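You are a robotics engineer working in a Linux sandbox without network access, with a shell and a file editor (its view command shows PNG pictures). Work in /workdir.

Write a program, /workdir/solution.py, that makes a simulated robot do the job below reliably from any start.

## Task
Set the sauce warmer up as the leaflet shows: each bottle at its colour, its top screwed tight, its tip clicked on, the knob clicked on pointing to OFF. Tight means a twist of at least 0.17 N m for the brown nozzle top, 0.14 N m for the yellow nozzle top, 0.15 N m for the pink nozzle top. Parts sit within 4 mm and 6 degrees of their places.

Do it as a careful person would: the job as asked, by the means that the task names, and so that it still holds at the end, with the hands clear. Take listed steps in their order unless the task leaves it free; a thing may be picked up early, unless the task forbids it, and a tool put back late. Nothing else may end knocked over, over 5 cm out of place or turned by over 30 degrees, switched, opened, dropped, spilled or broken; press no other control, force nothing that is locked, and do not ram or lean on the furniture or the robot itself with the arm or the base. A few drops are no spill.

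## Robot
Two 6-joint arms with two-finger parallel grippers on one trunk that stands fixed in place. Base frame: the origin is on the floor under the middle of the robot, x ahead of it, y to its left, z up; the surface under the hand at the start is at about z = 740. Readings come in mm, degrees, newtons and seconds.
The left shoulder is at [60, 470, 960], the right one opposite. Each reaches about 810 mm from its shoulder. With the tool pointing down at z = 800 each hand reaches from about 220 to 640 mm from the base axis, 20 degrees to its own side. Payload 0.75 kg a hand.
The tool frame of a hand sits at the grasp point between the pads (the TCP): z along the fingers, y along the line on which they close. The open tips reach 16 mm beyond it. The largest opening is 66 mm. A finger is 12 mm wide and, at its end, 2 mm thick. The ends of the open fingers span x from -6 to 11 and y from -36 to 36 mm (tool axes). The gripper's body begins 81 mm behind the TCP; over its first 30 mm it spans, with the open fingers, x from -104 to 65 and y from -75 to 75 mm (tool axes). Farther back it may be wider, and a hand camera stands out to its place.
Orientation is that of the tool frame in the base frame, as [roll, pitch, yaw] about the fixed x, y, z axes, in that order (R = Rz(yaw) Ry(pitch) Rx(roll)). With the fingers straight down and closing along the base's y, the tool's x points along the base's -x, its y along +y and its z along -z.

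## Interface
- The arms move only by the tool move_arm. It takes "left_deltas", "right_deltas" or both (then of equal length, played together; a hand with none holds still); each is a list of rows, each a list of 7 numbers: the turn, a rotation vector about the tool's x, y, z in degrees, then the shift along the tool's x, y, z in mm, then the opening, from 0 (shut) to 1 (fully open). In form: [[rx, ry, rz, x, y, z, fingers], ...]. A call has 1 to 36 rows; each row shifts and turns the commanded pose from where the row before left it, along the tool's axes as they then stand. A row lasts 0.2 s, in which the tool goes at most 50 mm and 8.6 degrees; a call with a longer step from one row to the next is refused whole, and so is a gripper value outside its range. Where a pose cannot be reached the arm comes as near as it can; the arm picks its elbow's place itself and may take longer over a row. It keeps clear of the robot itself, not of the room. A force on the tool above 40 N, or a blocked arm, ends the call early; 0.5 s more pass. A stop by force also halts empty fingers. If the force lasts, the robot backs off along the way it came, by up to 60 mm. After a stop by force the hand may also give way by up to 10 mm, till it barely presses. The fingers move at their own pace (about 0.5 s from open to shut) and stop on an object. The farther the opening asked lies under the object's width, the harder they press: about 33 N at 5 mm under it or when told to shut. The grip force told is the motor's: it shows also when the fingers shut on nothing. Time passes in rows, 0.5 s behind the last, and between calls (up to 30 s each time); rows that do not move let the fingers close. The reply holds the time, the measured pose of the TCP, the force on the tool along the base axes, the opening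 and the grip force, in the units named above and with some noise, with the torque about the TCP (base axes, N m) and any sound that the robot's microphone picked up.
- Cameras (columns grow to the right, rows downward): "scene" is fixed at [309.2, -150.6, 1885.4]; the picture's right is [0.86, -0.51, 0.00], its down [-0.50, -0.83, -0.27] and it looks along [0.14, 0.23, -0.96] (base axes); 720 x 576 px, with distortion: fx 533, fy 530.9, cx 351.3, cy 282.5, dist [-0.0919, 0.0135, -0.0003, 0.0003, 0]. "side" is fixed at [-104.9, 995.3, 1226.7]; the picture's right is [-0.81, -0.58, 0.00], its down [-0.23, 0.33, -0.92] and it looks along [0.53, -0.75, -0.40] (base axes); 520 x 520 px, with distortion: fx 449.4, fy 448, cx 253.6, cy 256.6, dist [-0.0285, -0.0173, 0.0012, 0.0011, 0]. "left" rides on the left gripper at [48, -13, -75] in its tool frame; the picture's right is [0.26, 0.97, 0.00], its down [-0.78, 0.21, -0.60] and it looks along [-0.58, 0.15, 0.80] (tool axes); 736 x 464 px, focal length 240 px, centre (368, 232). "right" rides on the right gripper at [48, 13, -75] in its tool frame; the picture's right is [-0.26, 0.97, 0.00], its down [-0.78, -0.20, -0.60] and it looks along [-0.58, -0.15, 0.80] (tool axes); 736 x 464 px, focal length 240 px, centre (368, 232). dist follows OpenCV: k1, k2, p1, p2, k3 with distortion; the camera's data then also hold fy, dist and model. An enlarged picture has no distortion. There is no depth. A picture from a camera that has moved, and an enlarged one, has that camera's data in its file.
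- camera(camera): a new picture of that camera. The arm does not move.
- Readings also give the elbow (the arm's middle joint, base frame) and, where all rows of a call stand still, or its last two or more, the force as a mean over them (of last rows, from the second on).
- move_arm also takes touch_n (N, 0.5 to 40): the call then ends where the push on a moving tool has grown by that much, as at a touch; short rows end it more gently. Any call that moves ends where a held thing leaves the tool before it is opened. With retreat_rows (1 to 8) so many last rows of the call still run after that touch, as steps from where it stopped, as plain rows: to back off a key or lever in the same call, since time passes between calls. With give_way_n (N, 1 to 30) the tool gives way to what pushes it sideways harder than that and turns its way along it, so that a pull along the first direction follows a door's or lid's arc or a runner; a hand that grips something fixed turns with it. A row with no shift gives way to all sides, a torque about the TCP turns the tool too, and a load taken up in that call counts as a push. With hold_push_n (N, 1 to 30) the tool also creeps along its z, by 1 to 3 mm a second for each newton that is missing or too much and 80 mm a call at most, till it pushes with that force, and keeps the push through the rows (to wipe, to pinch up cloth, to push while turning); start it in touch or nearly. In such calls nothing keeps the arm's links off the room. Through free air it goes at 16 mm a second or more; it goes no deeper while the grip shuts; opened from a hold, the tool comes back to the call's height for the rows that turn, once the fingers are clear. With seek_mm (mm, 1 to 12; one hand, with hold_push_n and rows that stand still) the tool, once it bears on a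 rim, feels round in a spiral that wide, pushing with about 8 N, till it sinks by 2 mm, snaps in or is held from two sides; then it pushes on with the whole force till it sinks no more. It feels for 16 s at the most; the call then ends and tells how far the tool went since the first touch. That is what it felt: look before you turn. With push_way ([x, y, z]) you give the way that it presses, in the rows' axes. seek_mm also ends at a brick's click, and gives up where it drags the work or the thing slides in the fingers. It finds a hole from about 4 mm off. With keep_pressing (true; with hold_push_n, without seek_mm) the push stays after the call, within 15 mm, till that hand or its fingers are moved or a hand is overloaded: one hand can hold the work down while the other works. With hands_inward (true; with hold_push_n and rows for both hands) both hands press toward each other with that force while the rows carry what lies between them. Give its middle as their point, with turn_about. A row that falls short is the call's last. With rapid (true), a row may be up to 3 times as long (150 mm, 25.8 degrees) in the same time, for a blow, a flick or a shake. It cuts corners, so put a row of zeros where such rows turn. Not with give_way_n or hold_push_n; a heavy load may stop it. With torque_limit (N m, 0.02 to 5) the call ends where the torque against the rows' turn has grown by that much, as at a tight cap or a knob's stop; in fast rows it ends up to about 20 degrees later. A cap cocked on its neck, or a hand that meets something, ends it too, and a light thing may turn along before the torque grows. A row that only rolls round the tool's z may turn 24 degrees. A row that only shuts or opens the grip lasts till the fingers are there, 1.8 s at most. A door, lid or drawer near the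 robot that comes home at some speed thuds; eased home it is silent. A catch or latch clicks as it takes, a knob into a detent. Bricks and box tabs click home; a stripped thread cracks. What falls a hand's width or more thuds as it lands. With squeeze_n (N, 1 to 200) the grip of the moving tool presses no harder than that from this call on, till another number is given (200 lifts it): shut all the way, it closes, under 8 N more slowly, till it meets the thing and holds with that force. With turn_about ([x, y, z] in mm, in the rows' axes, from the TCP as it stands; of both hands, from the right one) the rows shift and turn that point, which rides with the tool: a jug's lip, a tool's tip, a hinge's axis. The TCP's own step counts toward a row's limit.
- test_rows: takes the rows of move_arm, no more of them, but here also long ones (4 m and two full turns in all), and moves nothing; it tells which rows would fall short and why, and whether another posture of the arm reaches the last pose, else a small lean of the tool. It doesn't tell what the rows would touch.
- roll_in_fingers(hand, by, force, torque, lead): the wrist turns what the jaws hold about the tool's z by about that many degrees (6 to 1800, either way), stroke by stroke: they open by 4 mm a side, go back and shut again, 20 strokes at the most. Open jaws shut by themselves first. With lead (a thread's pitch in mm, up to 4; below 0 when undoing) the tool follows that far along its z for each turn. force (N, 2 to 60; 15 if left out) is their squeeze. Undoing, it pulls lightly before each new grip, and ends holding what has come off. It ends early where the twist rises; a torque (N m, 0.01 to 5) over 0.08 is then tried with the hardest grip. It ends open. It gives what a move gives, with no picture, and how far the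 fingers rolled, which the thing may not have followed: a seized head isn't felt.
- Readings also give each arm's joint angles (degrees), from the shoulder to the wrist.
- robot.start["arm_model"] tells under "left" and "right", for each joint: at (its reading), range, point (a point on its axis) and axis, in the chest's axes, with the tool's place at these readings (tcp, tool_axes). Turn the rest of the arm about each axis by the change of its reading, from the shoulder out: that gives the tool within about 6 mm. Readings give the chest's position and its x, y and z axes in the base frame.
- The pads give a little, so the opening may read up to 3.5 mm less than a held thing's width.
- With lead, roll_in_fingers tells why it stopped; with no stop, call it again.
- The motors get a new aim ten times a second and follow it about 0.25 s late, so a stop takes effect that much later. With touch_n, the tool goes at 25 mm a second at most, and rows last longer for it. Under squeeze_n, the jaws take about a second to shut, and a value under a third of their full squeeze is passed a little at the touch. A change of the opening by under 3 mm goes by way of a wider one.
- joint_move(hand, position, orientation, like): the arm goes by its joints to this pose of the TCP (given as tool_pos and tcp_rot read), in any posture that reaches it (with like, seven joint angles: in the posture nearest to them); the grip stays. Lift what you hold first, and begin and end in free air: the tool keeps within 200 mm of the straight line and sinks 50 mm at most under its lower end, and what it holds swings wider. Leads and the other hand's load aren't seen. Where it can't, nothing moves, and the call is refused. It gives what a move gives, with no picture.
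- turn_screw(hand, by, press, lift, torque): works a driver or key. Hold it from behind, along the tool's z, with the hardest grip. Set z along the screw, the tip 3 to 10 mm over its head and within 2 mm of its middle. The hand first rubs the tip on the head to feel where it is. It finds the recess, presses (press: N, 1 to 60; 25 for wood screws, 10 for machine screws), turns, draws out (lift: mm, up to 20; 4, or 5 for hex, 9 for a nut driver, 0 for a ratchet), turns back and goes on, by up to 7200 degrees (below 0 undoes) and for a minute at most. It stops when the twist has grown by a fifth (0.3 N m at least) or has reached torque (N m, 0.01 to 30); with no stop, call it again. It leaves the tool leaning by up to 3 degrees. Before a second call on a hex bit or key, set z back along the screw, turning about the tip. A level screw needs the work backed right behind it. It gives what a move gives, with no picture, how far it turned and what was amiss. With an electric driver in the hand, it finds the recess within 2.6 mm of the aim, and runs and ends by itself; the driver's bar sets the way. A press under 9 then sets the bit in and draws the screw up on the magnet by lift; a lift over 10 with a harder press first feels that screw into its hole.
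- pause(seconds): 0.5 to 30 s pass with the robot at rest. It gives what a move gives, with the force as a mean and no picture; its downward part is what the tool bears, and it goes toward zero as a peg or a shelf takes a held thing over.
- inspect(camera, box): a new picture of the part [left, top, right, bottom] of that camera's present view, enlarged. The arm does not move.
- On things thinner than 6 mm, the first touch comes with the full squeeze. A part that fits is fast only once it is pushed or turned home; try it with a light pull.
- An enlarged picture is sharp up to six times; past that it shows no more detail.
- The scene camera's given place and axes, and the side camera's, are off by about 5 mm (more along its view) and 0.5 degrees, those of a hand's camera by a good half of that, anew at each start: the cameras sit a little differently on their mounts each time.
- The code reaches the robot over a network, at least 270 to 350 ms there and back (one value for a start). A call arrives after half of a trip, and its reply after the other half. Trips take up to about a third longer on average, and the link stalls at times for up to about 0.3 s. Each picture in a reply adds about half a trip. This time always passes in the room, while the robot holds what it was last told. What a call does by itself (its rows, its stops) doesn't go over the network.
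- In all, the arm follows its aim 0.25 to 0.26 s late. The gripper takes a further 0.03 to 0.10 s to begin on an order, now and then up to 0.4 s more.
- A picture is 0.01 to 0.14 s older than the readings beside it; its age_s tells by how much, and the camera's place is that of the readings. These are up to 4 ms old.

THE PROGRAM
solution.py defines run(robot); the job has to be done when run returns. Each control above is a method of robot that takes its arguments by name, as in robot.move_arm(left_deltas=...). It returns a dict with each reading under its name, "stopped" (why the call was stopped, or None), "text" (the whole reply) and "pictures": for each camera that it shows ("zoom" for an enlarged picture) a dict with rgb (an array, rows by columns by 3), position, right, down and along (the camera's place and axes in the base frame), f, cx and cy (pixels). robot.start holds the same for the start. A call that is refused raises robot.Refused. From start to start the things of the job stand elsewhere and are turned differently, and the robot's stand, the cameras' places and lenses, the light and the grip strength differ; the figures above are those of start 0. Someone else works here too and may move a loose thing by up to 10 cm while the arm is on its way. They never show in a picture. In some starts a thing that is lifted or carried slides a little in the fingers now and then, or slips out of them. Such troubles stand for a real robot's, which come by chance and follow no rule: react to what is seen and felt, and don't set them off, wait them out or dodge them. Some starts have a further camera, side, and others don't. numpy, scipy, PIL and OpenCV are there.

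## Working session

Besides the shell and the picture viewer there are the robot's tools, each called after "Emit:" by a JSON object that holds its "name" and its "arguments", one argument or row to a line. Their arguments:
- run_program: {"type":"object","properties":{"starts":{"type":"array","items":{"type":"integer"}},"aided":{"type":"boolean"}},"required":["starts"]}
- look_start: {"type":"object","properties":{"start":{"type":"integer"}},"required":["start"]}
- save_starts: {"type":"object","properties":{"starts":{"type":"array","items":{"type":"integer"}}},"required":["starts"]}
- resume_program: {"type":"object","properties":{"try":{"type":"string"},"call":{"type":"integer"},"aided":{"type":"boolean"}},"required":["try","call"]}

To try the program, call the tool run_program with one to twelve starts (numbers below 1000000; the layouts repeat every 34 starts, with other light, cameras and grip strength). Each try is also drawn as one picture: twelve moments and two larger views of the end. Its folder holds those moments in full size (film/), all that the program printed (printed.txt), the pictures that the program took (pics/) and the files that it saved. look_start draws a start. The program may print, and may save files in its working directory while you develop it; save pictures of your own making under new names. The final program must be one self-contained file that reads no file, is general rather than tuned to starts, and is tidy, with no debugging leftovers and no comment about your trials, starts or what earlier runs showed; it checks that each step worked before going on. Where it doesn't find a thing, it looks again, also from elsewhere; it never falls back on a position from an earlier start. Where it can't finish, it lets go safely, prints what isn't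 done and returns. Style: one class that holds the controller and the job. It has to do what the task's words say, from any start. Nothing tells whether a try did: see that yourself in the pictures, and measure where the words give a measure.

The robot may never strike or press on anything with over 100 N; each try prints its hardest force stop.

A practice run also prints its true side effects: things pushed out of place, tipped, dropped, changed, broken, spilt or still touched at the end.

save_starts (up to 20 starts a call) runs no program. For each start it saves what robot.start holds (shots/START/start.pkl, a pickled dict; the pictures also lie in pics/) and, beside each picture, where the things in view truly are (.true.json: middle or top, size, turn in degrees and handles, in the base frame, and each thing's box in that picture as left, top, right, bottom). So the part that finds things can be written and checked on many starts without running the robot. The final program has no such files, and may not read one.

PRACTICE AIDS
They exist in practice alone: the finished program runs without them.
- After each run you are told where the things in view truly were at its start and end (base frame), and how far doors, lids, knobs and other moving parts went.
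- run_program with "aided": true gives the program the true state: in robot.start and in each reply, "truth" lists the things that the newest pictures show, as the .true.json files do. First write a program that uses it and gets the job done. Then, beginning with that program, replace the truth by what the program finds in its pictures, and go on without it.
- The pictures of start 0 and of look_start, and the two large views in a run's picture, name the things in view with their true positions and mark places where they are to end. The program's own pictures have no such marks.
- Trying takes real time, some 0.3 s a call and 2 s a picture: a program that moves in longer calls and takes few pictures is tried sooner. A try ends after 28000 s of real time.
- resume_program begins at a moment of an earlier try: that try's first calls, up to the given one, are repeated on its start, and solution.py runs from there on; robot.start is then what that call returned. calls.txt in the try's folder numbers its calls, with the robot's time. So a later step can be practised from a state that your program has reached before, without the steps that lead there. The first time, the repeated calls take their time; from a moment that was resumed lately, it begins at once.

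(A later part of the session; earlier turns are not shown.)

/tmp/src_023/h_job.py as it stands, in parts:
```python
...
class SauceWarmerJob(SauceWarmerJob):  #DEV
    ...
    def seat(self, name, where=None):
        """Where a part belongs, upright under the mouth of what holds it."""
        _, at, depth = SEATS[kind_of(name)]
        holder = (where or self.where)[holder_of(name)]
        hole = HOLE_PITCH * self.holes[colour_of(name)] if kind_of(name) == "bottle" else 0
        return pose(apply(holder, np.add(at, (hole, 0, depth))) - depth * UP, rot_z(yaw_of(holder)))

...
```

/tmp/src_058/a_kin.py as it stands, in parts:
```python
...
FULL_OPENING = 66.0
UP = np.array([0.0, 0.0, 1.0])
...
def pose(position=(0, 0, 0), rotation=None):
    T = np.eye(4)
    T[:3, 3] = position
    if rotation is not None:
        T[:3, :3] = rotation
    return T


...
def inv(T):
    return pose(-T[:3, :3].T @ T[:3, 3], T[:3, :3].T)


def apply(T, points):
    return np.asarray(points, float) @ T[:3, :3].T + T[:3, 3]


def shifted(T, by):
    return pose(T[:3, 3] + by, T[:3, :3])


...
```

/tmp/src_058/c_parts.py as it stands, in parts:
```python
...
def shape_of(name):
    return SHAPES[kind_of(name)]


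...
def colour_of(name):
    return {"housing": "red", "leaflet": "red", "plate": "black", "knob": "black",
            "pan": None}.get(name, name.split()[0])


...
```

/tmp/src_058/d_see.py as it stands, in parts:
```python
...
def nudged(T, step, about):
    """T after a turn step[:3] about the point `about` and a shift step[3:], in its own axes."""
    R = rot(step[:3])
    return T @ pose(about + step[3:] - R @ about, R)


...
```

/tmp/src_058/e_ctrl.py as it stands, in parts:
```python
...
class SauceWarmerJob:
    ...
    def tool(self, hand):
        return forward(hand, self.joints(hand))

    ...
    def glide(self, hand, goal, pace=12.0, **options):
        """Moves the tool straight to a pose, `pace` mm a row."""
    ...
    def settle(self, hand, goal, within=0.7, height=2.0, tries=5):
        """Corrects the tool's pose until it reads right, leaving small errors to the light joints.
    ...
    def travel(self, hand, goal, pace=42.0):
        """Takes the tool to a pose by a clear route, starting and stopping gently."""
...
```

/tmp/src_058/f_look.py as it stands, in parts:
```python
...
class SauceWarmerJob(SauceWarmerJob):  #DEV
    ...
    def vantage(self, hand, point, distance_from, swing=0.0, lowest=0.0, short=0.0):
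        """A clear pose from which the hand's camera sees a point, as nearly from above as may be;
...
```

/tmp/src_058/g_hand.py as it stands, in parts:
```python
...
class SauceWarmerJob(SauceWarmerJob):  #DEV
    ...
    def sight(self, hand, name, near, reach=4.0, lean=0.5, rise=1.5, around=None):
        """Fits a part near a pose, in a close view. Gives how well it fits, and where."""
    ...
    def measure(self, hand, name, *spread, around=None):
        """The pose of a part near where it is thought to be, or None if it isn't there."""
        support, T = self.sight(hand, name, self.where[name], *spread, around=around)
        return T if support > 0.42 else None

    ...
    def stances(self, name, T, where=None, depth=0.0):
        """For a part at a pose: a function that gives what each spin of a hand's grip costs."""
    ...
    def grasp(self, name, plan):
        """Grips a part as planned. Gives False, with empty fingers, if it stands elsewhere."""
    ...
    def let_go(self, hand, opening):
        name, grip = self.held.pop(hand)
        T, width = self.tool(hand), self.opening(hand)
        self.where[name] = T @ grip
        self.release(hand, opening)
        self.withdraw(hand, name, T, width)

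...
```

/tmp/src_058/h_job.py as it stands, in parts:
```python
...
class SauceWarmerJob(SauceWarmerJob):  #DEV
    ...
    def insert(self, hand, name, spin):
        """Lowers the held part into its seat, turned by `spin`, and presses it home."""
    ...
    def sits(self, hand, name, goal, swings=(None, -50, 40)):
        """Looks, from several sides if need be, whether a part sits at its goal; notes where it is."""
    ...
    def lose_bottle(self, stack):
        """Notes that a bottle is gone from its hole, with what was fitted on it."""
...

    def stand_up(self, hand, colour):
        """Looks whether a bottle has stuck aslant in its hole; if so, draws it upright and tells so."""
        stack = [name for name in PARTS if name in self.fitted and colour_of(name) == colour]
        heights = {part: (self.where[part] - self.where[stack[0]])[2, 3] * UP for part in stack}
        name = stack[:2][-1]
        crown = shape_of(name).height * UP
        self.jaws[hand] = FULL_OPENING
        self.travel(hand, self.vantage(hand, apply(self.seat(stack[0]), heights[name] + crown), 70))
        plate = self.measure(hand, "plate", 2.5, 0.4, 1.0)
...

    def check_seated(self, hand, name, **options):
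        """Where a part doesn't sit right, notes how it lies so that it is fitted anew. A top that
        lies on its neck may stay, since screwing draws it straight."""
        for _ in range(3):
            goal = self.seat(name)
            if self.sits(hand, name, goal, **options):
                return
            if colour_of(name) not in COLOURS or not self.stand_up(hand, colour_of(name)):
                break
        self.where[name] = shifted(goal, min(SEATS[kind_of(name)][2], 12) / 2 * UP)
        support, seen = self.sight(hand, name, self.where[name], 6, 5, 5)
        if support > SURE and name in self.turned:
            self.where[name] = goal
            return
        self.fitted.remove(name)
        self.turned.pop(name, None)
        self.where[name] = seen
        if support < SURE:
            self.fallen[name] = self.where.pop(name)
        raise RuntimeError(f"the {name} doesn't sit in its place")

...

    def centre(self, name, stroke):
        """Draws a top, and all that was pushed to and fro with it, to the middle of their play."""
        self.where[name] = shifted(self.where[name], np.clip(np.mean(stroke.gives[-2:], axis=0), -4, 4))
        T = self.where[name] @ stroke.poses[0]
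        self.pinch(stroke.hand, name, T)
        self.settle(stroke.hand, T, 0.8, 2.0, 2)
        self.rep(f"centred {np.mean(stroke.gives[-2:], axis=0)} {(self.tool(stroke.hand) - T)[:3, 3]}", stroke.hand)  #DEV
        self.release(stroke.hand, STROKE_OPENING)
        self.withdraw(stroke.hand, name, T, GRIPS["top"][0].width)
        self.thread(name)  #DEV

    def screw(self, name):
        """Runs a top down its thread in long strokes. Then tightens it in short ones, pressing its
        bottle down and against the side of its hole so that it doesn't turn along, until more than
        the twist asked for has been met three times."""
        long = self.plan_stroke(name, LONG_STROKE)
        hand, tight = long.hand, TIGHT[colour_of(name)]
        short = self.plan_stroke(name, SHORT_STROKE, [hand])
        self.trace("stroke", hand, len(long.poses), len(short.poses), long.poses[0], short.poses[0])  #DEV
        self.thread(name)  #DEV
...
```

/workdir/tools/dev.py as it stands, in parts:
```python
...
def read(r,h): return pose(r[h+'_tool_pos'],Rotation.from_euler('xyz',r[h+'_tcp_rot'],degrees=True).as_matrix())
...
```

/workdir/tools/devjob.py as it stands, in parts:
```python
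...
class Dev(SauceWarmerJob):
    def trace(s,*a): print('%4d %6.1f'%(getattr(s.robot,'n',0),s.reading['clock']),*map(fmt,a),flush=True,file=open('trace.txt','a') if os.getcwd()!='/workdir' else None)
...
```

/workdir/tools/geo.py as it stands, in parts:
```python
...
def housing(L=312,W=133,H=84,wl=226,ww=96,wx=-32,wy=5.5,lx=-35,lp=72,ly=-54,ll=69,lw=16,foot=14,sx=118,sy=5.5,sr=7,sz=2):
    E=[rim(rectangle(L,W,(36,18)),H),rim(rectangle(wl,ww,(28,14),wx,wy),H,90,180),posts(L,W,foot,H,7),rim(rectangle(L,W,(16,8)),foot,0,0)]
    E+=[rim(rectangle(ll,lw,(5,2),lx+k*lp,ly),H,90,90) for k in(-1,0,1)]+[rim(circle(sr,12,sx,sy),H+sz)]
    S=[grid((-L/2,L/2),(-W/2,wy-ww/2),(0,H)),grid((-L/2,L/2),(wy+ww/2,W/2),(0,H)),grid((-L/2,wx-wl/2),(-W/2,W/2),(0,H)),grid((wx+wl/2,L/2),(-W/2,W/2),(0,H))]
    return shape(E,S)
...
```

```bash
cd /workdir && cat tools/moves.py; cat tools/truth.py; ls runs/058_start401 | head -40; grep "lean\|THREAD" runs/058_start401/trace.txt | cut -c1-150
```

```text
"""when things truly moved (aided runs): moves.py RUN offset names..."""
import sys; sys.path.insert(0,'/workdir/tools')
from devjob import *
run,off=sys.argv[1],int(sys.argv[2]);last={}
for i,(n,k,r) in enumerate(x for x in load('/workdir/runs/'+run,False) if x[0]!='note'):
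    for t in r.get('truth') or []:
        m=TN.get(t['name'])
        if m in sys.argv[3:]:
            v=np.r_[t['centre'],t['tilt']]
            if m not in last or abs(v-last[m][0]).max()>2.5: print(i+off,'(after %s)'%(last[m][1] if m in last else ''),m,t['centre'],t['tilt']);last[m]=[v,i+off]
            last[m][1]=i+off
import json,glob,pickle
def truth(s):
    T={}
    for f in sorted(glob.glob(f'/workdir/shots/{s}/pics/*.true.json')):
        for t in json.load(open(f))['things']:
            T.setdefault(t['name'],t)
    return T
def start(s): return pickle.load(open(f'/workdir/shots/{s}/start.pkl','rb'))
calls.txt
film
film.png
fits
log.pkl
pics
printed.txt
solution.py
state_brown_bottle.pkl
state_brown_tip.pkl
state_brown_top.pkl
state_knob.pkl
state_pan.pkl
state_pink_bottle.pkl
state_pink_tip.pkl
state_pink_top.pkl
state_plate.pkl
state_survey.pkl
state_tight_brown_top.pkl
state_tight_pink_top.pkl
state_tight_yellow_top.pkl
state_yellow_bottle.pkl
state_yellow_tip.pkl
state_yellow_top.pkl
trace.txt
 254  541.0       THREAD 0 bottle yaw 5 [536.0, 194.0, 927.0] 0 H 432.00 193.00 -176.00
 270  582.6       THREAD 272 bottle yaw -3 [536.0, 194.0, 925.0] 1 H 432.00 193.00 -176.00
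 280  609.9       THREAD 181 bottle yaw -14 [536.0, 194.0, 923.0] 0 H 432.00 193.00 -176.00
 290  639.0       THREAD -20 bottle yaw -134 [537.0, 193.0, 921.0] 0 H 432.00 193.00 -176.00
 303  667.0       THREAD -5 bottle yaw -135 [535.0, 191.0, 921.0] 0 H 432.00 193.00 -176.00
 312  685.4       THREAD 0 bottle yaw -169 [538.0, 197.0, 921.0] 0 H 432.00 193.00 -176.00
 322  699.9       THREAD 0 bottle yaw -171 [536.0, 192.0, 921.0] 0 H 432.00 193.00 -176.00
 331  714.8       THREAD 0 bottle yaw 175 [539.0, 197.0, 921.0] 0 H 432.00 193.00 -176.00
 342  730.4       THREAD 0 bottle yaw 177 [537.0, 197.0, 921.0] 0 H 432.00 193.00 -176.00
 388  818.6       THREAD 0 bottle yaw 22 [464.0, 191.0, 927.0] 0 H 432.00 193.00 -176.00
 403  859.5       THREAD 278 bottle yaw 20 [465.0, 191.0, 925.0] 0 H 432.00 193.00 -176.00
 413  887.2       THREAD 194 bottle yaw 16 [466.0, 191.0, 923.0] 0 H 432.00 193.00 -176.00
 423  917.3       THREAD -14 bottle yaw -111 [466.0, 193.0, 921.0] 0 H 432.00 193.00 -176.00
 434  940.4       THREAD -7 bottle yaw -108 [462.0, 189.0, 921.0] 0 H 432.00 193.00 -176.00
 443  958.5       THREAD 0 bottle yaw -140 [466.0, 193.0, 921.0] 0 H 432.00 193.00 -176.00
 452  972.5       THREAD 0 bottle yaw -140 [463.0, 189.0, 921.0] 0 H 432.00 193.00 -176.00
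 461  987.6       THREAD 0 bottle yaw -152 [468.0, 193.0, 921.0] 0 H 432.00 193.00 -176.00
 471 1001.6       THREAD 0 bottle yaw -152 [468.0, 192.0, 921.0] 0 H 432.00 193.00 -176.00
 526 1109.7       THREAD 0 bottle yaw 111 [396.0, 182.0, 927.0] 0 H 432.00 193.00 -176.00
 542 1152.8       THREAD 262 bottle yaw 94 [394.0, 186.0, 925.0] 0 H 432.00 193.00 -176.00
 552 1181.5       THREAD 168 bottle yaw 81 [396.0, 183.0, 923.0] 0 H 432.00 193.00 -176.00
 562 1211.4       THREAD -16 bottle yaw -23 [396.0, 183.0, 921.0] 0 H 432.00 193.00 -176.00
 574 1241.1       THREAD 0 bottle yaw -41 [393.0, 182.0, 921.0] 0 H 432.00 193.00 -176.00
 583 1257.6       THREAD -1 bottle yaw -59 [395.0, 187.0, 921.0] 0 H 432.00 193.00 -176.00
 593 1275.5       THREAD -1 bottle yaw -75 [392.0, 182.0, 921.0] 0 H 432.00 193.00 -176.00
 602 1289.5       THREAD 0 bottle yaw -76 [392.0, 184.0, 921.0] 0 H 432.00 193.00 -176.00
 743 1562.2 lean brown top [1.07 -0.17]
 748 1568.3 lean yellow top [1.10 0.74]
 753 1574.4 lean pink top [1.41 0.63]
```

```bash
cd /workdir && sed 's/>2.5/>0.9/' tools/moves.py > /tmp/moves1.py && python3 /tmp/moves1.py 058_start401 0 "brown top" "yellow top" "plate" "pan" | awk '$1>200' | cut -c1-80 | head -90; grep SAVED runs/058_start401/trace.txt
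```

```text
201 (after 200) plate [466.0, 189.0, 851.0] 0
216 (after 215) brown top [452.0, -98.0, 778.0] 1
218 (after 217) brown top [291.0, -3.0, 783.0] 0
220 (after 219) brown top [291.0, -2.0, 771.0] 0
221 (after 220) brown top [292.0, 0.0, 761.0] 1
222 (after 221) brown top [292.0, 1.0, 761.0] 1
223 (after 222) brown top [292.0, 2.0, 761.0] 1
224 (after 223) brown top [292.0, 2.0, 761.0] 0
234 (after 233) brown top [293.0, -1.0, 783.0] 0
236 (after 235) brown top [536.0, 193.0, 1010.0] 1
239 (after 238) brown top [536.0, 194.0, 940.0] 0
240 (after 239) brown top [533.0, 195.0, 937.0] 1
241 (after 240) brown top [536.0, 194.0, 935.0] 0
242 (after 241) brown top [535.0, 194.0, 939.0] 0
243 (after 242) brown top [535.0, 194.0, 930.0] 1
245 (after 244) plate [464.0, 189.0, 851.0] 0
245 (after 244) brown top [535.0, 194.0, 927.0] 1
246 (after 245) brown top [536.0, 194.0, 927.0] 1
247 (after 246) pan [464.0, 189.0, 802.0] 0
247 (after 246) brown top [537.0, 193.0, 927.0] 0
248 (after 247) pan [465.0, 189.0, 802.0] 0
248 (after 247) plate [465.0, 189.0, 851.0] 0
248 (after 247) brown top [536.0, 194.0, 927.0] 0
264 (after 263) brown top [536.0, 194.0, 925.0] 1
272 (after 271) brown top [535.0, 193.0, 925.0] 1
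274 (after 273) brown top [535.0, 193.0, 923.0] 0
276 (after 275) brown top [535.0, 193.0, 922.0] 0
277 (after 276) brown top [536.0, 194.0, 923.0] 0
282 (after 281) brown top [535.0, 193.0, 923.0] 0
283 (after 282) brown top [535.0, 193.0, 922.0] 0
284 (after 283) pan [465.0, 190.0, 802.0] 0
284 (after 283) brown top [536.0, 193.0, 921.0] 0
286 (after 285) brown top [537.0, 193.0, 921.0] 0
296 (after 295) brown top [537.0, 193.0, 922.0] 0
297 (after 296) pan [464.0, 189.0, 802.0] 0
297 (after 296) plate [464.0, 188.0, 852.0] 0
297 (after 296) brown top [535.0, 191.0, 921.0] 1
298 (after 297) brown top [535.0, 191.0, 921.0] 0
299 (after 298) plate [464.0, 188.0, 851.0] 0
305 (after 304) brown top [535.0, 194.0, 921.0] 1
306 (after 305) pan [465.0, 190.0, 802.0] 0
306 (after 305) plate [466.0, 192.0, 851.0] 0
306 (after 305) brown top [538.0, 198.0, 921.0] 0
307 (after 306) pan [465.0, 191.0, 802.0] 0
307 (after 306) plate [466.0, 192.0, 852.0] 0
307 (after 306) brown top [538.0, 199.0, 921.0] 0
309 (after 308) plate [466.0, 192.0, 851.0] 0
309 (after 308) brown top [539.0, 198.0, 921.0] 0
310 (after 309) brown top [538.0, 197.0, 921.0] 0
315 (after 314) brown top [538.0, 193.0, 922.0] 2
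316 (after 315) pan [464.0, 189.0, 802.0] 0
316 (after 315) plate [464.0, 188.0, 852.0] 0
316 (after 315) brown top [535.0, 190.0, 921.0] 1
317 (after 316) brown top [535.0, 191.0, 921.0] 0
318 (after 317) plate [464.0, 188.0, 851.0] 0
318 (after 317) brown top [535.0, 191.0, 924.0] 0
319 (after 318) brown top [536.0, 191.0, 922.0] 0
320 (after 319) brown top [536.0, 192.0, 921.0] 0
324 (after 323) brown top [536.0, 194.0, 921.0] 1
325 (after 324) pan [465.0, 191.0, 802.0] 0
325 (after 324) plate [466.0, 192.0, 851.0] 0
325 (after 324) brown top [538.0, 198.0, 921.0] 1
326 (after 325) brown top [538.0, 197.0, 921.0] 0
327 (after 326) brown top [539.0, 197.0, 923.0] 0
328 (after 327) brown top [539.0, 196.0, 921.0] 0
329 (after 328) brown top [539.0, 197.0, 921.0] 0
333 (after 332) brown top [538.0, 194.0, 921.0] 1
334 (after 333) brown top [538.0, 194.0, 922.0] 1
337 (after 336) brown top [538.0, 194.0, 921.0] 1
338 (after 337) brown top [537.0, 197.0, 921.0] 0
350 (after 349) yellow top [554.0, -223.0, 761.0] 0
351 (after 350) yellow top [556.0, -222.0, 779.0] 0
352 (after 351) yellow top [556.0, -222.0, 780.0] 0
353 (after 352) yellow top [290.0, -1.0, 785.0] 1
354 (after 353) yellow top [289.0, -2.0, 785.0] 1
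355 (after 354) yellow top [292.0, 1.0, 773.0] 1
356 (after 355) yellow top [293.0, -1.0, 772.0] 1
357 (after 356) yellow top [293.0, -1.0, 761.0] 1
358 (after 357) yellow top [292.0, -1.0, 761.0] 0
359 (after 358) yellow top [293.0, 0.0, 761.0] 1
360 (after 359) yellow top [293.0, 0.0, 761.0] 0
370 (after 369) yellow top [293.0, -1.0, 781.0] 0
372 (after 371) yellow top [463.0, 188.0, 1006.0] 0
375 (after 374) yellow top [466.0, 189.0, 942.0] 0
376 (after 375) yellow top [465.0, 190.0, 938.0] 0
377 (after 376) yellow top [465.0, 190.0, 931.0] 1
379 (after 378) plate [465.0, 191.0, 851.0] 0
379 (after 378) yellow top [465.0, 190.0, 927.0] 1
381 (after 380) yellow top [466.0, 190.0, 927.0] 1
382 (after 381) yellow top [464.0, 191.0, 927.0] 0
  41   90.3 SAVED survey
  73  184.9 SAVED pan
  96  225.0 SAVED plate
 140  317.5 SAVED brown bottle
 163  357.9 SAVED yellow bottle
 209  452.9 SAVED pink bottle
 253  541.0 SAVED brown top
 344  732.5 SAVED tight brown top
 387  818.6 SAVED yellow top
 473 1003.8 SAVED tight yellow top
 525 1109.7 SAVED pink top
 604 1291.7 SAVED tight pink top
 633 1341.5 SAVED brown tip
 658 1384.8 SAVED yellow tip
 710 1482.2 SAVED pink tip
 740 1556.1 SAVED knob
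```

```bash
cd /workdir && cat runs/058_start401/printed.txt | cut -c1-200; ls runs/058_start401/film | head -30; grep -n "WELL\|HOLE_PITCH\|SHAFT\|SEATS" src/c_parts.py; python3 /tmp/moves1.py 058_start401 0 "brown top" "yellow top" "plate" "pan" | awk '$1>460' | cut -c1-80 | head -70
```

```text
fitted 12 real 1959 cpu 123
00_0s.png
01_57s.png
02_90s.png
03_179s.png
04_243s.png
05_385s.png
06_537s.png
07_788s.png
08_926s.png
09_1139s.png
10_1330s.png
11_1595s.png
11:WELL = np.array([-32.3, 5.9, 20.0])
12:SHAFT = np.array([119.1, 6.0, 87.0])
13:HOLE_PITCH = 71.0
26:    x, y, _ = WELL
30:             rim(circle(7.1, 16, *SHAFT[:2]), 87), posts(311.6, 131.4, 20, 83.7, 7)]
35:    floor = grid((-156, 156), (-66, 66), (0, WELL[2] - 1))
52:    edges += [rim(circle(27.1, 24, k * HOLE_PITCH), 12.2, below=180) for k in (-1, 0, 1)]
104:SEATS = {"pan": ("housing", WELL, 63.7), "plate": ("pan", (0, 0, 74.5), 8.5),
106:         "tip": ("{} top", (0, 0, 32.7), 9.3), "knob": ("housing", SHAFT, 8.4)}
124:    return SEATS[kind_of(name)][0].format(name.split()[0])
464 (after 463) yellow top [468.0, 190.0, 922.0] 1
466 (after 465) plate [467.0, 191.0, 851.0] 0
466 (after 465) yellow top [468.0, 190.0, 921.0] 1
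467 (after 466) plate [466.0, 191.0, 851.0] 0
467 (after 466) yellow top [468.0, 192.0, 921.0] 0
508 (after 507) plate [466.0, 192.0, 851.0] 0
509 (after 508) plate [466.0, 191.0, 851.0] 0
511 (after 510) yellow top [467.0, 192.0, 921.0] 0
513 (after 512) plate [467.0, 190.0, 851.0] 0
513 (after 512) yellow top [466.0, 191.0, 921.0] 0
515 (after 514) pan [465.0, 189.0, 802.0] 0
515 (after 514) plate [467.0, 188.0, 851.0] 0
515 (after 514) brown top [536.0, 194.0, 921.0] 0
515 (after 514) yellow top [466.0, 189.0, 921.0] 0
534 (after 533) plate [466.0, 188.0, 851.0] 0
536 (after 535) plate [465.0, 189.0, 851.0] 0
546 (after 545) plate [466.0, 188.0, 851.0] 0
568 (after 567) plate [465.0, 188.0, 852.0] 1
569 (after 568) plate [464.0, 188.0, 852.0] 1
569 (after 568) brown top [536.0, 193.0, 921.0] 0
569 (after 568) yellow top [465.0, 189.0, 921.0] 0
570 (after 569) plate [464.0, 188.0, 852.0] 0
570 (after 569) brown top [536.0, 194.0, 921.0] 0
571 (after 570) plate [464.0, 188.0, 851.0] 0
577 (after 576) pan [465.0, 190.0, 802.0] 0
577 (after 576) plate [466.0, 190.0, 851.0] 0
577 (after 576) yellow top [465.0, 190.0, 921.0] 0
578 (after 577) plate [466.0, 191.0, 852.0] 0
579 (after 578) plate [466.0, 191.0, 851.0] 0
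587 (after 586) pan [464.0, 189.0, 802.0] 0
587 (after 586) plate [463.0, 188.0, 851.0] 0
587 (after 586) brown top [535.0, 193.0, 921.0] 0
587 (after 586) yellow top [464.0, 189.0, 921.0] 0
588 (after 587) brown top [535.0, 194.0, 921.0] 0
622 (after 621) brown top [534.0, 194.0, 921.0] 0
625 (after 624) brown top [532.0, 194.0, 921.0] 1
627 (after 626) brown top [534.0, 193.0, 921.0] 0
647 (after 646) yellow top [463.0, 189.0, 921.0] 0
651 (after 650) plate [463.0, 189.0, 851.0] 0
652 (after 651) yellow top [464.0, 189.0, 921.0] 0
653 (after 652) yellow top [463.0, 189.0, 921.0] 0
701 (after 700) plate [463.0, 188.0, 851.0] 0
```

```bash
cd /workdir && tools/tr.sh 058_start401 738 770; ls runs/058_start401/fits | tail -30; cat src/f_look.py | sed -n 1,110p
```

```text
740 measure knob 0.82 1.00 <310.7 179.1 828.6 y-177.3 t0.5> [0.20 -0.03 0.95] 
740 seated knob [0.27 -0.02 0.95] 1.10 -1.06
740 SAVED knob
742 measure plate 0.92 0.29 <459.4 187.8 835.2 y-176.0 t0.2> [-1.47 -0.32 -0.89] 
743 measure brown top 0.69 0.68 <531.1 192.8 898.3 y-176.0 t0.4> [0.88 0.00 -0.29] 
743 lean brown top [1.07 -0.17]
745 measure brown tip 0.80 1.00 <531.6 192.5 930.8 y-176.3 t0.2> [-0.11 -0.92 -0.39] 
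745 seated brown tip [-0.08 -0.94 -0.39] -0.36 0.00
747 measure plate 0.84 0.39 <459.8 187.7 835.4 y-176.1 t0.1> [-1.03 -0.49 -0.67] 
748 measure yellow top 0.82 0.69 <460.7 188.5 898.5 y-176.1 t0.4> [0.84 0.82 0.04] 
748 lean yellow top [1.10 0.74]
750 measure yellow tip 0.74 1.00 <461.1 188.4 931.5 y-176.3 t0.5> [-0.21 0.19 0.46] 
750 seated yellow tip [-0.17 0.27 0.46] 0.52 -0.00
752 measure plate 0.86 0.55 <459.9 187.5 835.3 y-176.1 t0.2> [-1.00 -0.63 -0.83] 
753 measure pink top 0.78 0.68 <389.7 183.3 899.4 y-176.1 t1.0> [0.68 0.68 0.66] 
753 lean pink top [1.41 0.63]
755 measure pink tip 0.73 1.00 <390.2 183.1 931.8 y-176.2 t0.2> [0.40 -0.52 -0.09] 
755 seated pink tip [0.42 -0.50 -0.09] -0.07 -0.00
758 measure knob 0.73 1.00 <310.6 179.2 828.1 y-177.0 t0.6> [0.10 0.09 0.42] 
758 seated knob [0.18 0.09 0.42] 0.59 -0.80
0728_knob_held.jpg
0728_knob_held.pkl
0730_knob_held.jpg
0730_knob_held.pkl
0732_knob_held.jpg
0732_knob_held.pkl
0737_knob.jpg
0737_knob.pkl
0740_knob.jpg
0740_knob.pkl
0742_plate.jpg
0742_plate.pkl
0743_brown_top.jpg
0743_brown_top.pkl
0745_brown_tip.jpg
0745_brown_tip.pkl
0747_plate.jpg
0747_plate.pkl
0748_yellow_top.jpg
0748_yellow_top.pkl
0750_yellow_tip.jpg
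0750_yellow_tip.pkl
0752_plate.jpg
0752_plate.pkl
0753_pink_top.jpg
0753_pink_top.pkl
0755_pink_tip.jpg
0755_pink_tip.pkl
0758_knob.jpg
0758_knob.pkl
from e_ctrl import *  #DEV
class SauceWarmerJob(SauceWarmerJob):  #DEV

    # ------------------------------------------------------------------ looking
    def look(self, camera, around=None):
        """A new view; `around` (points in the base frame) asks for an enlarged one of them."""
        if around is None:
            picture = self.robot.camera(camera=camera)["pictures"][camera]
        else:
            whole = make_view(self.robot.start["pictures"][camera], 1)
            whole.camera, whole.read = camera, self.joints(camera) - self.offsets[camera]
            size = np.array(whole.image.shape[1::-1])
            pixels = np.clip(project(whole, apply(inv(self.eye(whole)), around)), 0, size)
            half = size / 2 * np.clip(np.max((np.ptp(pixels, axis=0) + 24) / size), 1 / 5, 0.95)
            middle = np.clip((pixels.min(0) + pixels.max(0)) / 2, half, size - half)
            box = [int(v) for v in np.r_[middle - half, middle + half]]
            picture = self.robot.inspect(camera=camera, box=box)["pictures"]["zoom"]
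        view = make_view(picture, self.white[camera])
        view.camera, view.read = camera, None
        if camera in HANDS:
            view.read = inverse(camera, view.told @ inv(MOUNT[camera]))
            view.fingers = fingers_shape(self.opening(camera))
            view.free = free_mask(view, self.own_fingers(view))
        else:
            view.free = free_mask(view, [(shape_of(name), inv(self.eye(view)) @ self.tool(hand) @ grip, 0)
                                         for hand, (name, grip) in self.held.items()])
            balls = np.vstack([self.arm_balls(hand, self.joints(hand), FULL_OPENING) for hand in HANDS])
            for middle, radius in zip(apply(inv(view.told), balls[:, :3]), balls[:, 3] + 12):
                if middle[2] > radius:
                    cv2.circle(view.free, project(view, middle).astype(int).tolist(),
                               int(radius * view.f / middle[2]), 0, -1)
        return view

    def mount(self, camera):
        return nudged(MOUNT[camera], self.mounts[camera], np.zeros(3))

    def eye(self, view):
        """Where the camera truly was."""
        if view.camera in HANDS:
            return forward(view.camera, view.read + self.offsets[view.camera]) @ self.mount(view.camera)
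        return nudged(view.told, self.mounts[view.camera], np.zeros(3))

    def own_fingers(self, view):
        return [(view.fingers, inv(self.mount(view.camera)), 1.5)] if view.camera in HANDS else []

    def blockers(self, view, name):
        """All that may hide a part in this view, in the camera's frame."""
        back = inv(self.eye(view))
        found = self.own_fingers(view)
        found += [(shape_of(other), back @ T, -0.5 if other in self.fitted + ["housing"] else 1.5)
                  for other, T in self.where.items() if other != name]
        if self.held.get(view.camera, (name,))[0] != name:
            other, grip = self.held[view.camera]
            found.append((shape_of(other), inv(self.mount(view.camera)) @ grip, 1.5))
        return found

    def rate_poses(self, name, views, poses, step, exact):
        """How well the part, at each of the poses, fits all the views together. Exact rating is for
        poses that lie close together."""
        body = shape_of(name)
        total, weights = np.zeros(len(poses)), np.zeros(len(poses))
        middles = placed_at(poses, body.middle[None])[:, 0]
        for view in views:
            back, blockers = inv(self.eye(view)), self.blockers(view, name)
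            ahead = apply(back, middles)
            inside = np.abs(project(view, ahead) / view.image.shape[1::-1] - 0.5).max(1) < 0.6
            if not exact and body.bound < 40:
                inside[inside] = in_sight(ahead[inside], blockers)
            inside = np.flatnonzero(inside | (exact and inside.any()))
            for first in range(0, len(inside), 8000):
                some = inside[first:first + 8000]
                seen = np.float32(back) @ poses[some]
                if body.profile.size and not exact:
                    to_eye = -np.einsum("nij,ni->nj", seen[:, :3, :3], seen[:, :3, 3])
                    seen = seen @ spins(np.arctan2(to_eye[:, 1], to_eye[:, 0]))
                score, shown = rate(view, name, seen, step, blockers if exact else None)
                total[some] += score * shown ** 2
                weights[some] += shown ** 2
        return total / (weights + 0.15 + 0.04 * len(views))

    def search(self, name, views, area=TABLE_AREA):
        """The likeliest pose of a part that stands on the table within an area, and its score."""
        body = shape_of(name)
        step = float(np.clip(body.radius / 3.5, 4, 12 if body.radius > 150 else 10))
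        turn = 1.3 * step / body.radius
        yaws = [0.0] if body.profile.size else np.arange(0, body.period, turn)
        if name == "leaflet":
            yaws = np.arange(-120 * DEG, -60 * DEG, turn)
        places = np.stack(np.meshgrid(*(np.arange(*span, step) for span in area), yaws), -1).reshape(-1, 3)
        for other, T in self.where.items():
            if other != name and other not in self.fitted:
                feet = apply(inv(T), level(places, TABLE))
                span = np.abs(shape_of(other).corners).max(0) * (0.8 if shape_of(other).profile.size else 1)
                places = places[np.any(np.abs(feet) > span, axis=1)]
        misses = np.zeros(len(places))
        for other, place in self.missed:
            misses += (other == name) & (np.linalg.norm(places[:, :2] - place[:2], axis=1) < 2.5 * step)
        places = places[misses < 2]
        scores = self.rate_poses(name, views, upright(places), step, False)
        near = np.linspace(-1, 1, 7)
        yaws = np.arange(-15, 16) * 12 * DEG if name == "knob" else near * turn if body.period else [0.0]
        best = (0.0, None)
        for _ in range(6):
            place = places[scores.argmax()]
            same = np.linalg.norm(places[:, :2] - place[:2], axis=1) < 3 * step
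            scores[same & (np.abs(wrap(places[:, 2] - place[2], body.period or 1)) < 3 * turn)] = -1
            close = upright(place + grid(near * step, near * step, yaws))
            rated = self.rate_poses(name, views, close, step / 2.5, True)
            if rated.max() > best[0]:
                best = (float(rated.max()), close[rated.argmax()].astype(float))
```

```bash
cd /workdir && cat src/c_parts.py
```

```text
from b_shape import *  #DEV


# ----------------------------------------------------------------------------------------------
# The parts, each in its own frame with the origin under its middle. The housing's x runs toward
# the knob and its y toward OFF; the knob's y is its pointer.
# ----------------------------------------------------------------------------------------------
TABLE = 740.0
COLOURS = ("brown", "yellow", "pink")
TIGHT = {"brown": 0.17, "yellow": 0.14, "pink": 0.15}
WELL = np.array([-32.3, 5.9, 20.0])
SHAFT = np.array([119.1, 6.0, 87.0])
HOLE_PITCH = 71.0
RELIEF_CORNER = np.float32([0, -800])
NO_POINTS = np.zeros((0, 3))


def described(body, core=NO_POINTS, ring=NO_POINTS, period=None):
    """Adds points that show the part's colour (core), points beside it that don't (ring), and
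    the turn after which it looks the same again (None: it is round)."""
    body.core, body.ring, body.period = core, ring, period
    return body


def housing_shape():
    x, y, _ = WELL
    edges = [rim(rectangle(311.6, 131.4, (36, 18)), 83.7),
             rim(rectangle(226.2, 95.2, (28, 14), x, y), 83.7, below=180),
             rim(rectangle(311.6, 131.4, (16, 8)), 20, above=0),
             rim(circle(7.1, 16, *SHAFT[:2]), 87), posts(311.6, 131.4, 20, 83.7, 7)]
    edges += [rim(rectangle(69, 14.4, (5, 2), -35 + 71.4 * k, -53), 83.7, below=90)
              for k in (-1, 0, 1)]
    walls = [grid((-156, 156), (-66, y - 48), (0, 83.7)), grid((-156, 156), (y + 48, 66), (0, 83.7)),
             grid((-156, x - 113), (-66, 66), (0, 83.7)), grid((x + 113, 156), (-66, 66), (0, 83.7))]
    floor = grid((-156, 156), (-66, 66), (0, WELL[2] - 1))
    core = np.vstack([grid((92, 120, 147), (-52, -38, 52), (83.7,)),
                      grid((-130, -80, -30, 20), (60,), (83.7,))])
    return described(shape(edges, walls + [floor]), core, period=2 * math.pi)


def pan_shape():
    edges = [rim(rectangle(222.8, 92.8, (30, 12), corner=10), 83, below=-89),
             rim(rectangle(223.5, 93, (12, 5), corner=10), 0, above=0, below=-90),
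             rim(rectangle(220.4, 89.8, (16, 6), corner=10), 1.2, above=180, below=90)]
    walls = [grid((-111.4, 111.4), (45 * s, 46.4 * s), (0, 83)) for s in (-1, 1)]
    walls += [grid((110 * s, 111.4 * s), (-46.4, 46.4), (0, 83)) for s in (-1, 1)]
    return described(shape(edges, walls + [grid((-111, 111), (-46, 46), (0, 1.2))]), period=math.pi)


def plate_shape():
    edges = [rim(rectangle(232, 98, (24, 10)), 12.2)]
    edges += [rim(circle(27.1, 24, k * HOLE_PITCH), 12.2, below=180) for k in (-1, 0, 1)]
    solids = [grid((-116, 116), (-49, 49), (8.5, 12.2))]
    for x in (-113.3, 113.3):
        edges += [rim(rectangle(4.6, 31.4, (1, 6), x, corner=1), 32), posts(4.6, 31.4, 12, 32, 3, x)]
        solids.append(grid((x - 2.3, x + 2.3), (-15.7, 15.7), (12, 32)))
    core = grid((-104, -36, 36, 104), (-36, 36), (12.2,))
    ring = np.vstack([grid((-71, 0, 71), (0,), (12.2,)), grid((-60, 60), (-68, 68), (12.2,))])
    return described(shape(edges, solids), core, ring, math.pi)


def leaflet_shape():
    sheet = pose([0, -96, 4.5], rot([60.1 * DEG, 0, 0]))
    edges = [rim(rectangle(421, 300, (30, 20), 0, 150), 0, below=90),
             rim(rectangle(159, 65, (24, 12), 101, 43), 0, below=90)]
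    solid = np.vstack([apply(sheet, grid((-210, 210), (0, 300), (0,))),
                       grid((-210, 210), (-96, 96), (0,))])
    core = apply(sheet, grid((150, 176), (18, 68), (0.5,)))
    return described(shape([moved_edges(sheet, e) for e in edges], [solid]), core,
                     period=2 * math.pi)


def bottle_shape():
    body = turned([(24.5, 0), (26, 1.8), (26, 123.6), (16, 134.3), (16, 148.6)],
                  [(0, 3), (3, 4)], [0, 24, 64, 0, 40], [rim(circle(15, 40), 148.6, below=180)])
    return described(body, grid((0,), (-17, 0, 17), (25, 70, 112)), grid((0,), (-35, 35), (40, 110)))


def top_shape():
    body = turned([(19.9, 0), (20, 16), (8.9, 16), (4.4, 32), (3.4, 32), (3.4, 42)],
                  [(0, 1), (2, 3), (4, 5)], [32, 48, 16, 0, 0, 12], [rim(circle(16.5, 32), 0, -90, -90)])
    return described(body, level(circle(13, 8), 12), grid((-8, 8), (-27, 27), (8,)))


def tip_shape():
    body = turned([(6.9, 0), (6.9, 14), (5.1, 18.8)], [(0, 2)], [24, 16, 24])
    return described(body, level(circle(2.5, 4), 11), grid((-3, 3), (-13, 13), (10,)))


def knob_shape():
    body = turned([(16.9, 0), (16.9, 8.5), (15.5, 12)], [(0, 2)], [32, 32, 24],
                  [rim(rectangle(9.9, 26.6, (4, 12), corner=1.5), 23.8), posts(9.9, 26.6, 12, 23.8, 3),
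                   rim(rectangle(2.8, 9.3, (2, 8), 0, 7.6, 0), 25.5, below=90)],
                  [grid((-4.95, 4.95), (-13.3, 13.3), (12, 23.8))])
    return described(body, level(circle(11, 8), 8), level(circle(26, 8), 8), 2 * math.pi)


SHAPES = {"housing": housing_shape(), "leaflet": leaflet_shape(), "pan": pan_shape(),
          "plate": plate_shape(), "bottle": bottle_shape(), "top": top_shape(),
          "tip": tip_shape(), "knob": knob_shape()}


# For each kind: what it sits in, where, and how deep it goes in before it rests.
SEATS = {"pan": ("housing", WELL, 63.7), "plate": ("pan", (0, 0, 74.5), 8.5),
         "bottle": ("plate", (0, 0, -71), 83.2), "top": ("{} bottle", (0, 0, 141.4), 7.2),
         "tip": ("{} top", (0, 0, 32.7), 9.3), "knob": ("housing", SHAFT, 8.4)}
THREAD_TURN, THREAD_DEPTH = 720 * DEG, 6.0

# For each kind: the tilts (degrees) at which it may come to rest on something level.
LYING = {"pan": (0, 90, -90), "plate": (0,), "bottle": (0, 90), "top": (0, 90, 122),
         "tip": (0, 90, 180), "knob": (0, 90, 135)}
ASLANT = {"top": 35, "tip": 12, "knob": 35}                  # tilts from which they fall upright


def kind_of(name):
    return name.split()[-1]


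def shape_of(name):
    return SHAPES[kind_of(name)]


def holder_of(name):
    return SEATS[kind_of(name)][0].format(name.split()[0])


def gripped_with(name):
    """The part, and what the fingers may come close to when they hold it in its place."""
    return (name, holder_of(name)) if kind_of(name) in ("plate", "top") else (name,)


def colour_of(name):
    return {"housing": "red", "leaflet": "red", "plate": "black", "knob": "black",
            "pan": None}.get(name, name.split()[0])


# ----------------------------------------------------------------------------------------------
# The hand, in the tool's frame
# ----------------------------------------------------------------------------------------------
MOUNT = {"left": pose([48, -12.7, -75], rot(np.radians([-31.146, -23.976, 72.432]))),
         "right": pose([48, 12.7, -75], rot(np.radians([-25.673, -33.356, 100.788])))}
PADS = np.array([2.0, 0.0, 13.0])


def fingers_shape(opening):
    edges, solids = [], []
    for s in (-1, 1):
        def at(x, out, z):
            return [x, s * (opening / 2 + out), z]
        inward = [0, -s, 0]
        edges += [line(at(-2.2, 0.6, 16.7), at(8.6, 0.6, 16.7), 10, inward, [0, 0, 1]),
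                  line(at(-2.2, 0.6, 16.7), at(-20.4, 5.6, -34.8), 16, inward, [-1, 0, 0]),
                  line(at(8.6, 0.6, 16.7), at(15.4, 7.3, -34.8), 8, inward, [1, 0, 0]),
                  line(at(7.7, 2.8, 16.7), at(18.2, 25.1, -34.8), 16, [1, 0, 0], [0, s, 0])]
        solids.append(np.array([at(-2.2, 0.6, 16.7), at(8.6, 0.6, 16.7), at(7.7, 2.8, 16.7),
                                at(-28, 10, -60), at(18.5, 11, -60), at(23, 35, -60),
                                at(-25, 33, -60)]))
    return shape(edges, solids)


def hand_balls(opening):
    """Balls (x, y, z, radius) that cover the fingers, the gripper's body and its two cameras."""
    balls = [[x, s * (opening / 2 + out), z, radius] for s in (-1, 1)
             for xs, out, z, radius in (((-1, 3, 7), 1.5, 14, 2), ((-3, 2, 7), 4, 6, 3.5),
                                        ((-5, 1, 7), 7, -4, 5.5), ((-9, 0, 8), 11, -18, 8),
                                        ((-13, -2, 9), 15, -34, 10), ((-19, -4, 11), 20, -52, 13),
                                        ((-14, 10), 20, -72, 15))
             for x in xs]
    return np.vstack([balls, grid((-18, 4, 26), (-61, -40, -20, 0, 20, 40, 61), (-95,), (16,)),
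                      grid((54,), (-13, 13), (-82,), (15,)),
                      grid((-50, -82), (-10, 10), (-116,), (24,)),
                      grid((0,), (0,), (-135, -170, -200), (38,))])


def grips_at(x, y, floor, width, opening, tilts, count, heading=0.0, cost=0.0):
    """Grips that pinch a part at (x, y) with the fingertips down to `floor`, one for each tilt.
    Each may also be taken turned about the part's axis, by any of `count` equal steps."""
    grips = []
    for tilt in tilts:
        R = tool_down(heading * DEG, tilt * DEG)
        lowest = min(R[2] @ (-2.2, 0, 16.7), R[2] @ (8.6, 0, 16.7))
        at = np.r_[(x, y) - R[:2] @ PADS, floor - lowest]
        angles = np.arange(count) * 2 * math.pi / count
        grips.append(SimpleNamespace(poses=[pose(rotation=rot_z(a)) @ pose(at, R) for a in angles],
                                     spins=angles, width=width, opening=opening,
                                     cost=cost + abs(tilt) / 10))
    return grips


BOTH_WAYS = (0, 8, -8, 16, -16, 24, -24, 32)
GRIPS = {"housing": sum((grips_at(x, -53.7, 62, 24, 46, BOTH_WAYS, 1, heading, abs(x - 10) / 15)
                         for x in (10, -20) for heading in (0, 180)), []),
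         "pan": sum((grips_at(0, 45.8 * s, 66, 1.4, 30, BOTH_WAYS, 2)
                     + grips_at(110.7 * s, 0, 62, 1.4, 30, (35, -35, 45, -45), 2, 90, 15)
                     for s in (-1, 1)), []),
         "plate": sum((grips_at(0, 38 * s, 4, 21.8, 42, BOTH_WAYS, 2)
                       + grips_at(35.5 * s, 0, 4, 17.5, 38, BOTH_WAYS, 2, 90) for s in (-1, 1)), []),
         "bottle": grips_at(0, 0, 97, 51.8, 66, (0, 6, 12, 20, 30, 40, 50, 60, 70, 80), 24),
         "top": (grips_at(0, 0, 5, 39.8, 56, (0, 4, 8, 12, 16, 22, 30, 38), 24)
                 + grips_at(0, 0, 4, 39.8, 56, (48, 80, 120), 24, cost=15)),
         "tip": (grips_at(0, 0, 5, 13.8, 30, (0, 5, 10, 16, 22, 27, 32, 38), 24)
                 + grips_at(0, 0, 4, 13.8, 30, (48, 70, 90, 135, 170), 24, cost=15)),
         "knob": (grips_at(0, 0, 14, 9.6, 24, BOTH_WAYS + (-32, 40, -40, 48, -48), 2, 90)
                  + grips_at(0, 0, 2.5, 33.8, 50, (0, 8, 16, 24, 32, 38, 48, 58, 85, 120), 24, cost=3))}
```

```bash
cd /workdir && cat tools/sub.py && python3 - <<'EOF'
import sys; sys.path.insert(0,'tools')
from sub import sub
s=open('src/h_job.py').read()
a=s.index('    def stand_up(self, hand, colour):'); b=s.index('    def check_seated(')
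new='''    def sight_stack(self, hand, stack):
        """Looks how a bottle, with what is fitted on it, stands in the housing. Gives the pose that
        its top (or else itself) should have and the one it has, and notes the stack as upright."""
        heights = {part: (self.where[part] - self.where[stack[0]])[2, 3] * UP for part in stack}
        name = stack[:2][-1]
        crown = heights[name] + shape_of(name).height * UP
        self.jaws[hand] = FULL_OPENING
        self.travel(hand, self.vantage(hand, apply(self.seat(stack[0]), crown), 70))
        ideal = {"housing": self.measure(hand, "housing", 2.5, 0.4, 1.0)}
        for part in ("pan", "plate"):
            ideal[part] = self.where[part] if ideal["housing"] is None else self.seat(part, ideal)
        upright, support, seen = self.seat(stack[0], ideal), 0.0, None
        for lean in LEANS:
            if support < 0.65:
                near = nudged(upright, np.r_[lean, 0, 0, 0], 80 * UP) @ pose(heights[name])
                support, seen = max((support, seen), self.sight(hand, name, near, 5, 2, 2),
                                    key=lambda pair: pair[0])
        if support < SURE and not self.sits(hand, stack[0], upright):
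            self.lose_bottle(stack)
        self.where.update({part: shifted(upright, heights[part]) for part in stack})
        return self.where[name], seen if support >= SURE else self.where[name]

    def stand_up(self, hand, colour, within=6.0):
        """Where a bottle has stuck aslant in its hole, or was pushed aside along with the plate,
        lifts it a little and sets it right. Tells whether it had to."""
        stack = [name for name in PARTS if name in self.fitted and colour_of(name) == colour]
        name, aim = stack[:2][-1], 3.5 * UP
        for trial in range(4):
            goal, seen = self.sight_stack(hand, stack)
            off = apply(seen - goal, shape_of(name).middle) * (1, 1, 0)
            self.trace("lean", name, trial, off, (seen - goal)[2, 3])  #DEV
            self.centred(name)  #DEV
            if within < 6 and trial == 0 and 'truth' in self.robot.r.start: within = 2.0  #DEV
            elif np.linalg.norm(off) < within or trial == 3:  #DEV
#KEEP            if np.linalg.norm(off) < within or trial == 3:
                return trial > 0
            aim = aim - 0.7 * np.clip(off, -3, 3) * (trial > 0)
            self.where.update({part: seen @ inv(goal) @ self.where[part] for part in stack})
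            plan = self.plan(name, self.stances(name, seen), self.stances(name, goal, {name: goal}))
            self.trace("right it", plan.cost, *([plan.hand, plan.take] if plan.cost < np.inf else []))  #DEV
            if plan.cost < np.inf and self.grasp(name, plan):
                T = shifted(goal, aim) @ inv(self.held[plan.hand][1])
                self.glide(plan.hand, T, 3, learn=0.5)
                self.settle(plan.hand, T, 0.8, 1.5, 3)
                self.rep(f"righted {(self.tool(plan.hand) - T)[:3, 3]}", plan.hand)  #DEV
                self.centred(name)  #DEV
                self.let_go(plan.hand, plan.grip.opening)

'''
s=s[:a]+new+s[b:]
a=s.index('    def centre(self, name, stroke):'); b=s.index('    def screw(self, name):')
s=s[:a]+s[b:]
open('src/h_job.py','w').write(s)
EOF
grep -n "def apply" -A4 src/a_kin.py; diff /tmp/src_047/h_job.py src/h_job.py | sed -n '/def pinch/,$p' | head -120
```

```text
def sub(f,a,b):
    f='/workdir/src/'+[x for x in __import__('os').listdir('/workdir/src') if x.startswith(f+'_')][0] if len(f)==1 else f
    s=open(f).read(); assert s.count(a)==1,(f,s.count(a),a); open(f,'w').write(s.replace(a,b))
79:def apply(T, points):
80-    return np.asarray(points, float) @ T[:3, :3].T + T[:3, 3]
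81-
82-
83-def shifted(T, by):
>     def pinch(self, hand, name, T):
>         """Shuts the fingers, which stand round a top, with the tool at T."""
>         self.glide(hand, T, 9, learn=0.5)
>         self.settle(hand, T, 1.3, 1.5, 3)
>         self.set_jaws(hand, 0)
>         if abs(self.opening(hand) + 1 - GRIPS["top"][0].width) > 3:
>             raise RuntimeError(f"the fingers missed the {name}")
> 
>     def turn(self, name, stroke, twist, push, aside=0.0):
>         """One stroke on a top, pressing on it, until a twist is met. Notes how far the top gave way,
>         and tells why the stroke stopped."""
274,278c308
<         self.glide(hand, self.where[name] @ poses[0], 9, learn=0.5)
<         self.settle(hand, self.where[name] @ poses[0], 1.3, 1.5, 3)
<         self.set_jaws(hand, 0)
<         if abs(self.opening(hand) + 1 - GRIPS["top"][0].width) > 3:
<             raise RuntimeError(f"the fingers missed the {name}")
---
>         self.pinch(hand, name, self.where[name] @ poses[0])
282c312,313
<         stopped = self.follow(hand, path[[0] * 8], rest=0, push=push * np.linspace(0.1, 1, 8) ** 0.7)
---
>         stopped = self.follow(hand, path[[0] * 8], rest=0, aside=aside,
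>                               push=push * np.linspace(0.1, 1, 8) ** 0.7)
284c315
<         stopped = stopped or self.follow(hand, path[1:], rest=0, push=push, since=path[0],
---
>         stopped = stopped or self.follow(hand, path[1:], rest=0, aside=aside, push=push, since=path[0],
288a320
>         stroke.gives.append((self.tool(hand) - self.where[name] @ poses[reached])[:3, 3] * (1, 1, 0))
290,291c322
<         self.relax(hand)
<         self.set_jaws(hand, STROKE_OPENING)
---
>         self.release(hand, STROKE_OPENING)
298,299c329,331
<         """Runs a top down its thread in long strokes. Then tightens it in short ones, pressing hard
<         so that its bottle stands firm, until the twist asked for has been met three times."""
---
>         """Runs a top down its thread in long strokes. Then tightens it in short ones, pressing its
>         bottle down and against the side of its hole so that it doesn't turn along, until more than
>         the twist asked for has been met three times."""
312,317c344,350
<                 self.turn(name, long, 5.0, tight + 0.08)
<         push, met = 13.0, 0
<         for attempt in range(14):
<             if attempt in (5, 7, 9, 11) and not met:
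<                 self.turn(name, long, 8.0, tight + 0.08)
<             stopped = self.turn(name, short, push, tight + np.interp(attempt, (2, 5), (0.08, 0.02)))
---
>                 self.turn(name, long, tight + 0.08, 5.0)
>         push, met = 11.0, 0
>         for attempt in range(16):
>             if attempt in (4, 6, 8, 10) and not met:
>                 self.turn(name, long, tight + 0.08, 8.0)
>             twist = tight + np.interp(attempt, (4, 10), (0.08, 0.03))
>             stopped = self.turn(name, short, twist, push, -0.73 * (-1) ** attempt)
319c352
<             push += 0.5 if "torque" in stopped else -2 if stopped else 1.5
---
>             push += 0 if "torque" in stopped else -1.5 if stopped else 0.5
322c355
<         self.glide(hand, self.hover(hand, name, self.tool(hand)), 8)
---
>         self.centre(name, short)
393c426
<             except (RuntimeError, self.robot.Refused) as mishap:
---
>             except Exception as mishap:
404c437
<             except (RuntimeError, self.robot.Refused) as mishap:
---
>             except Exception as mishap:
```

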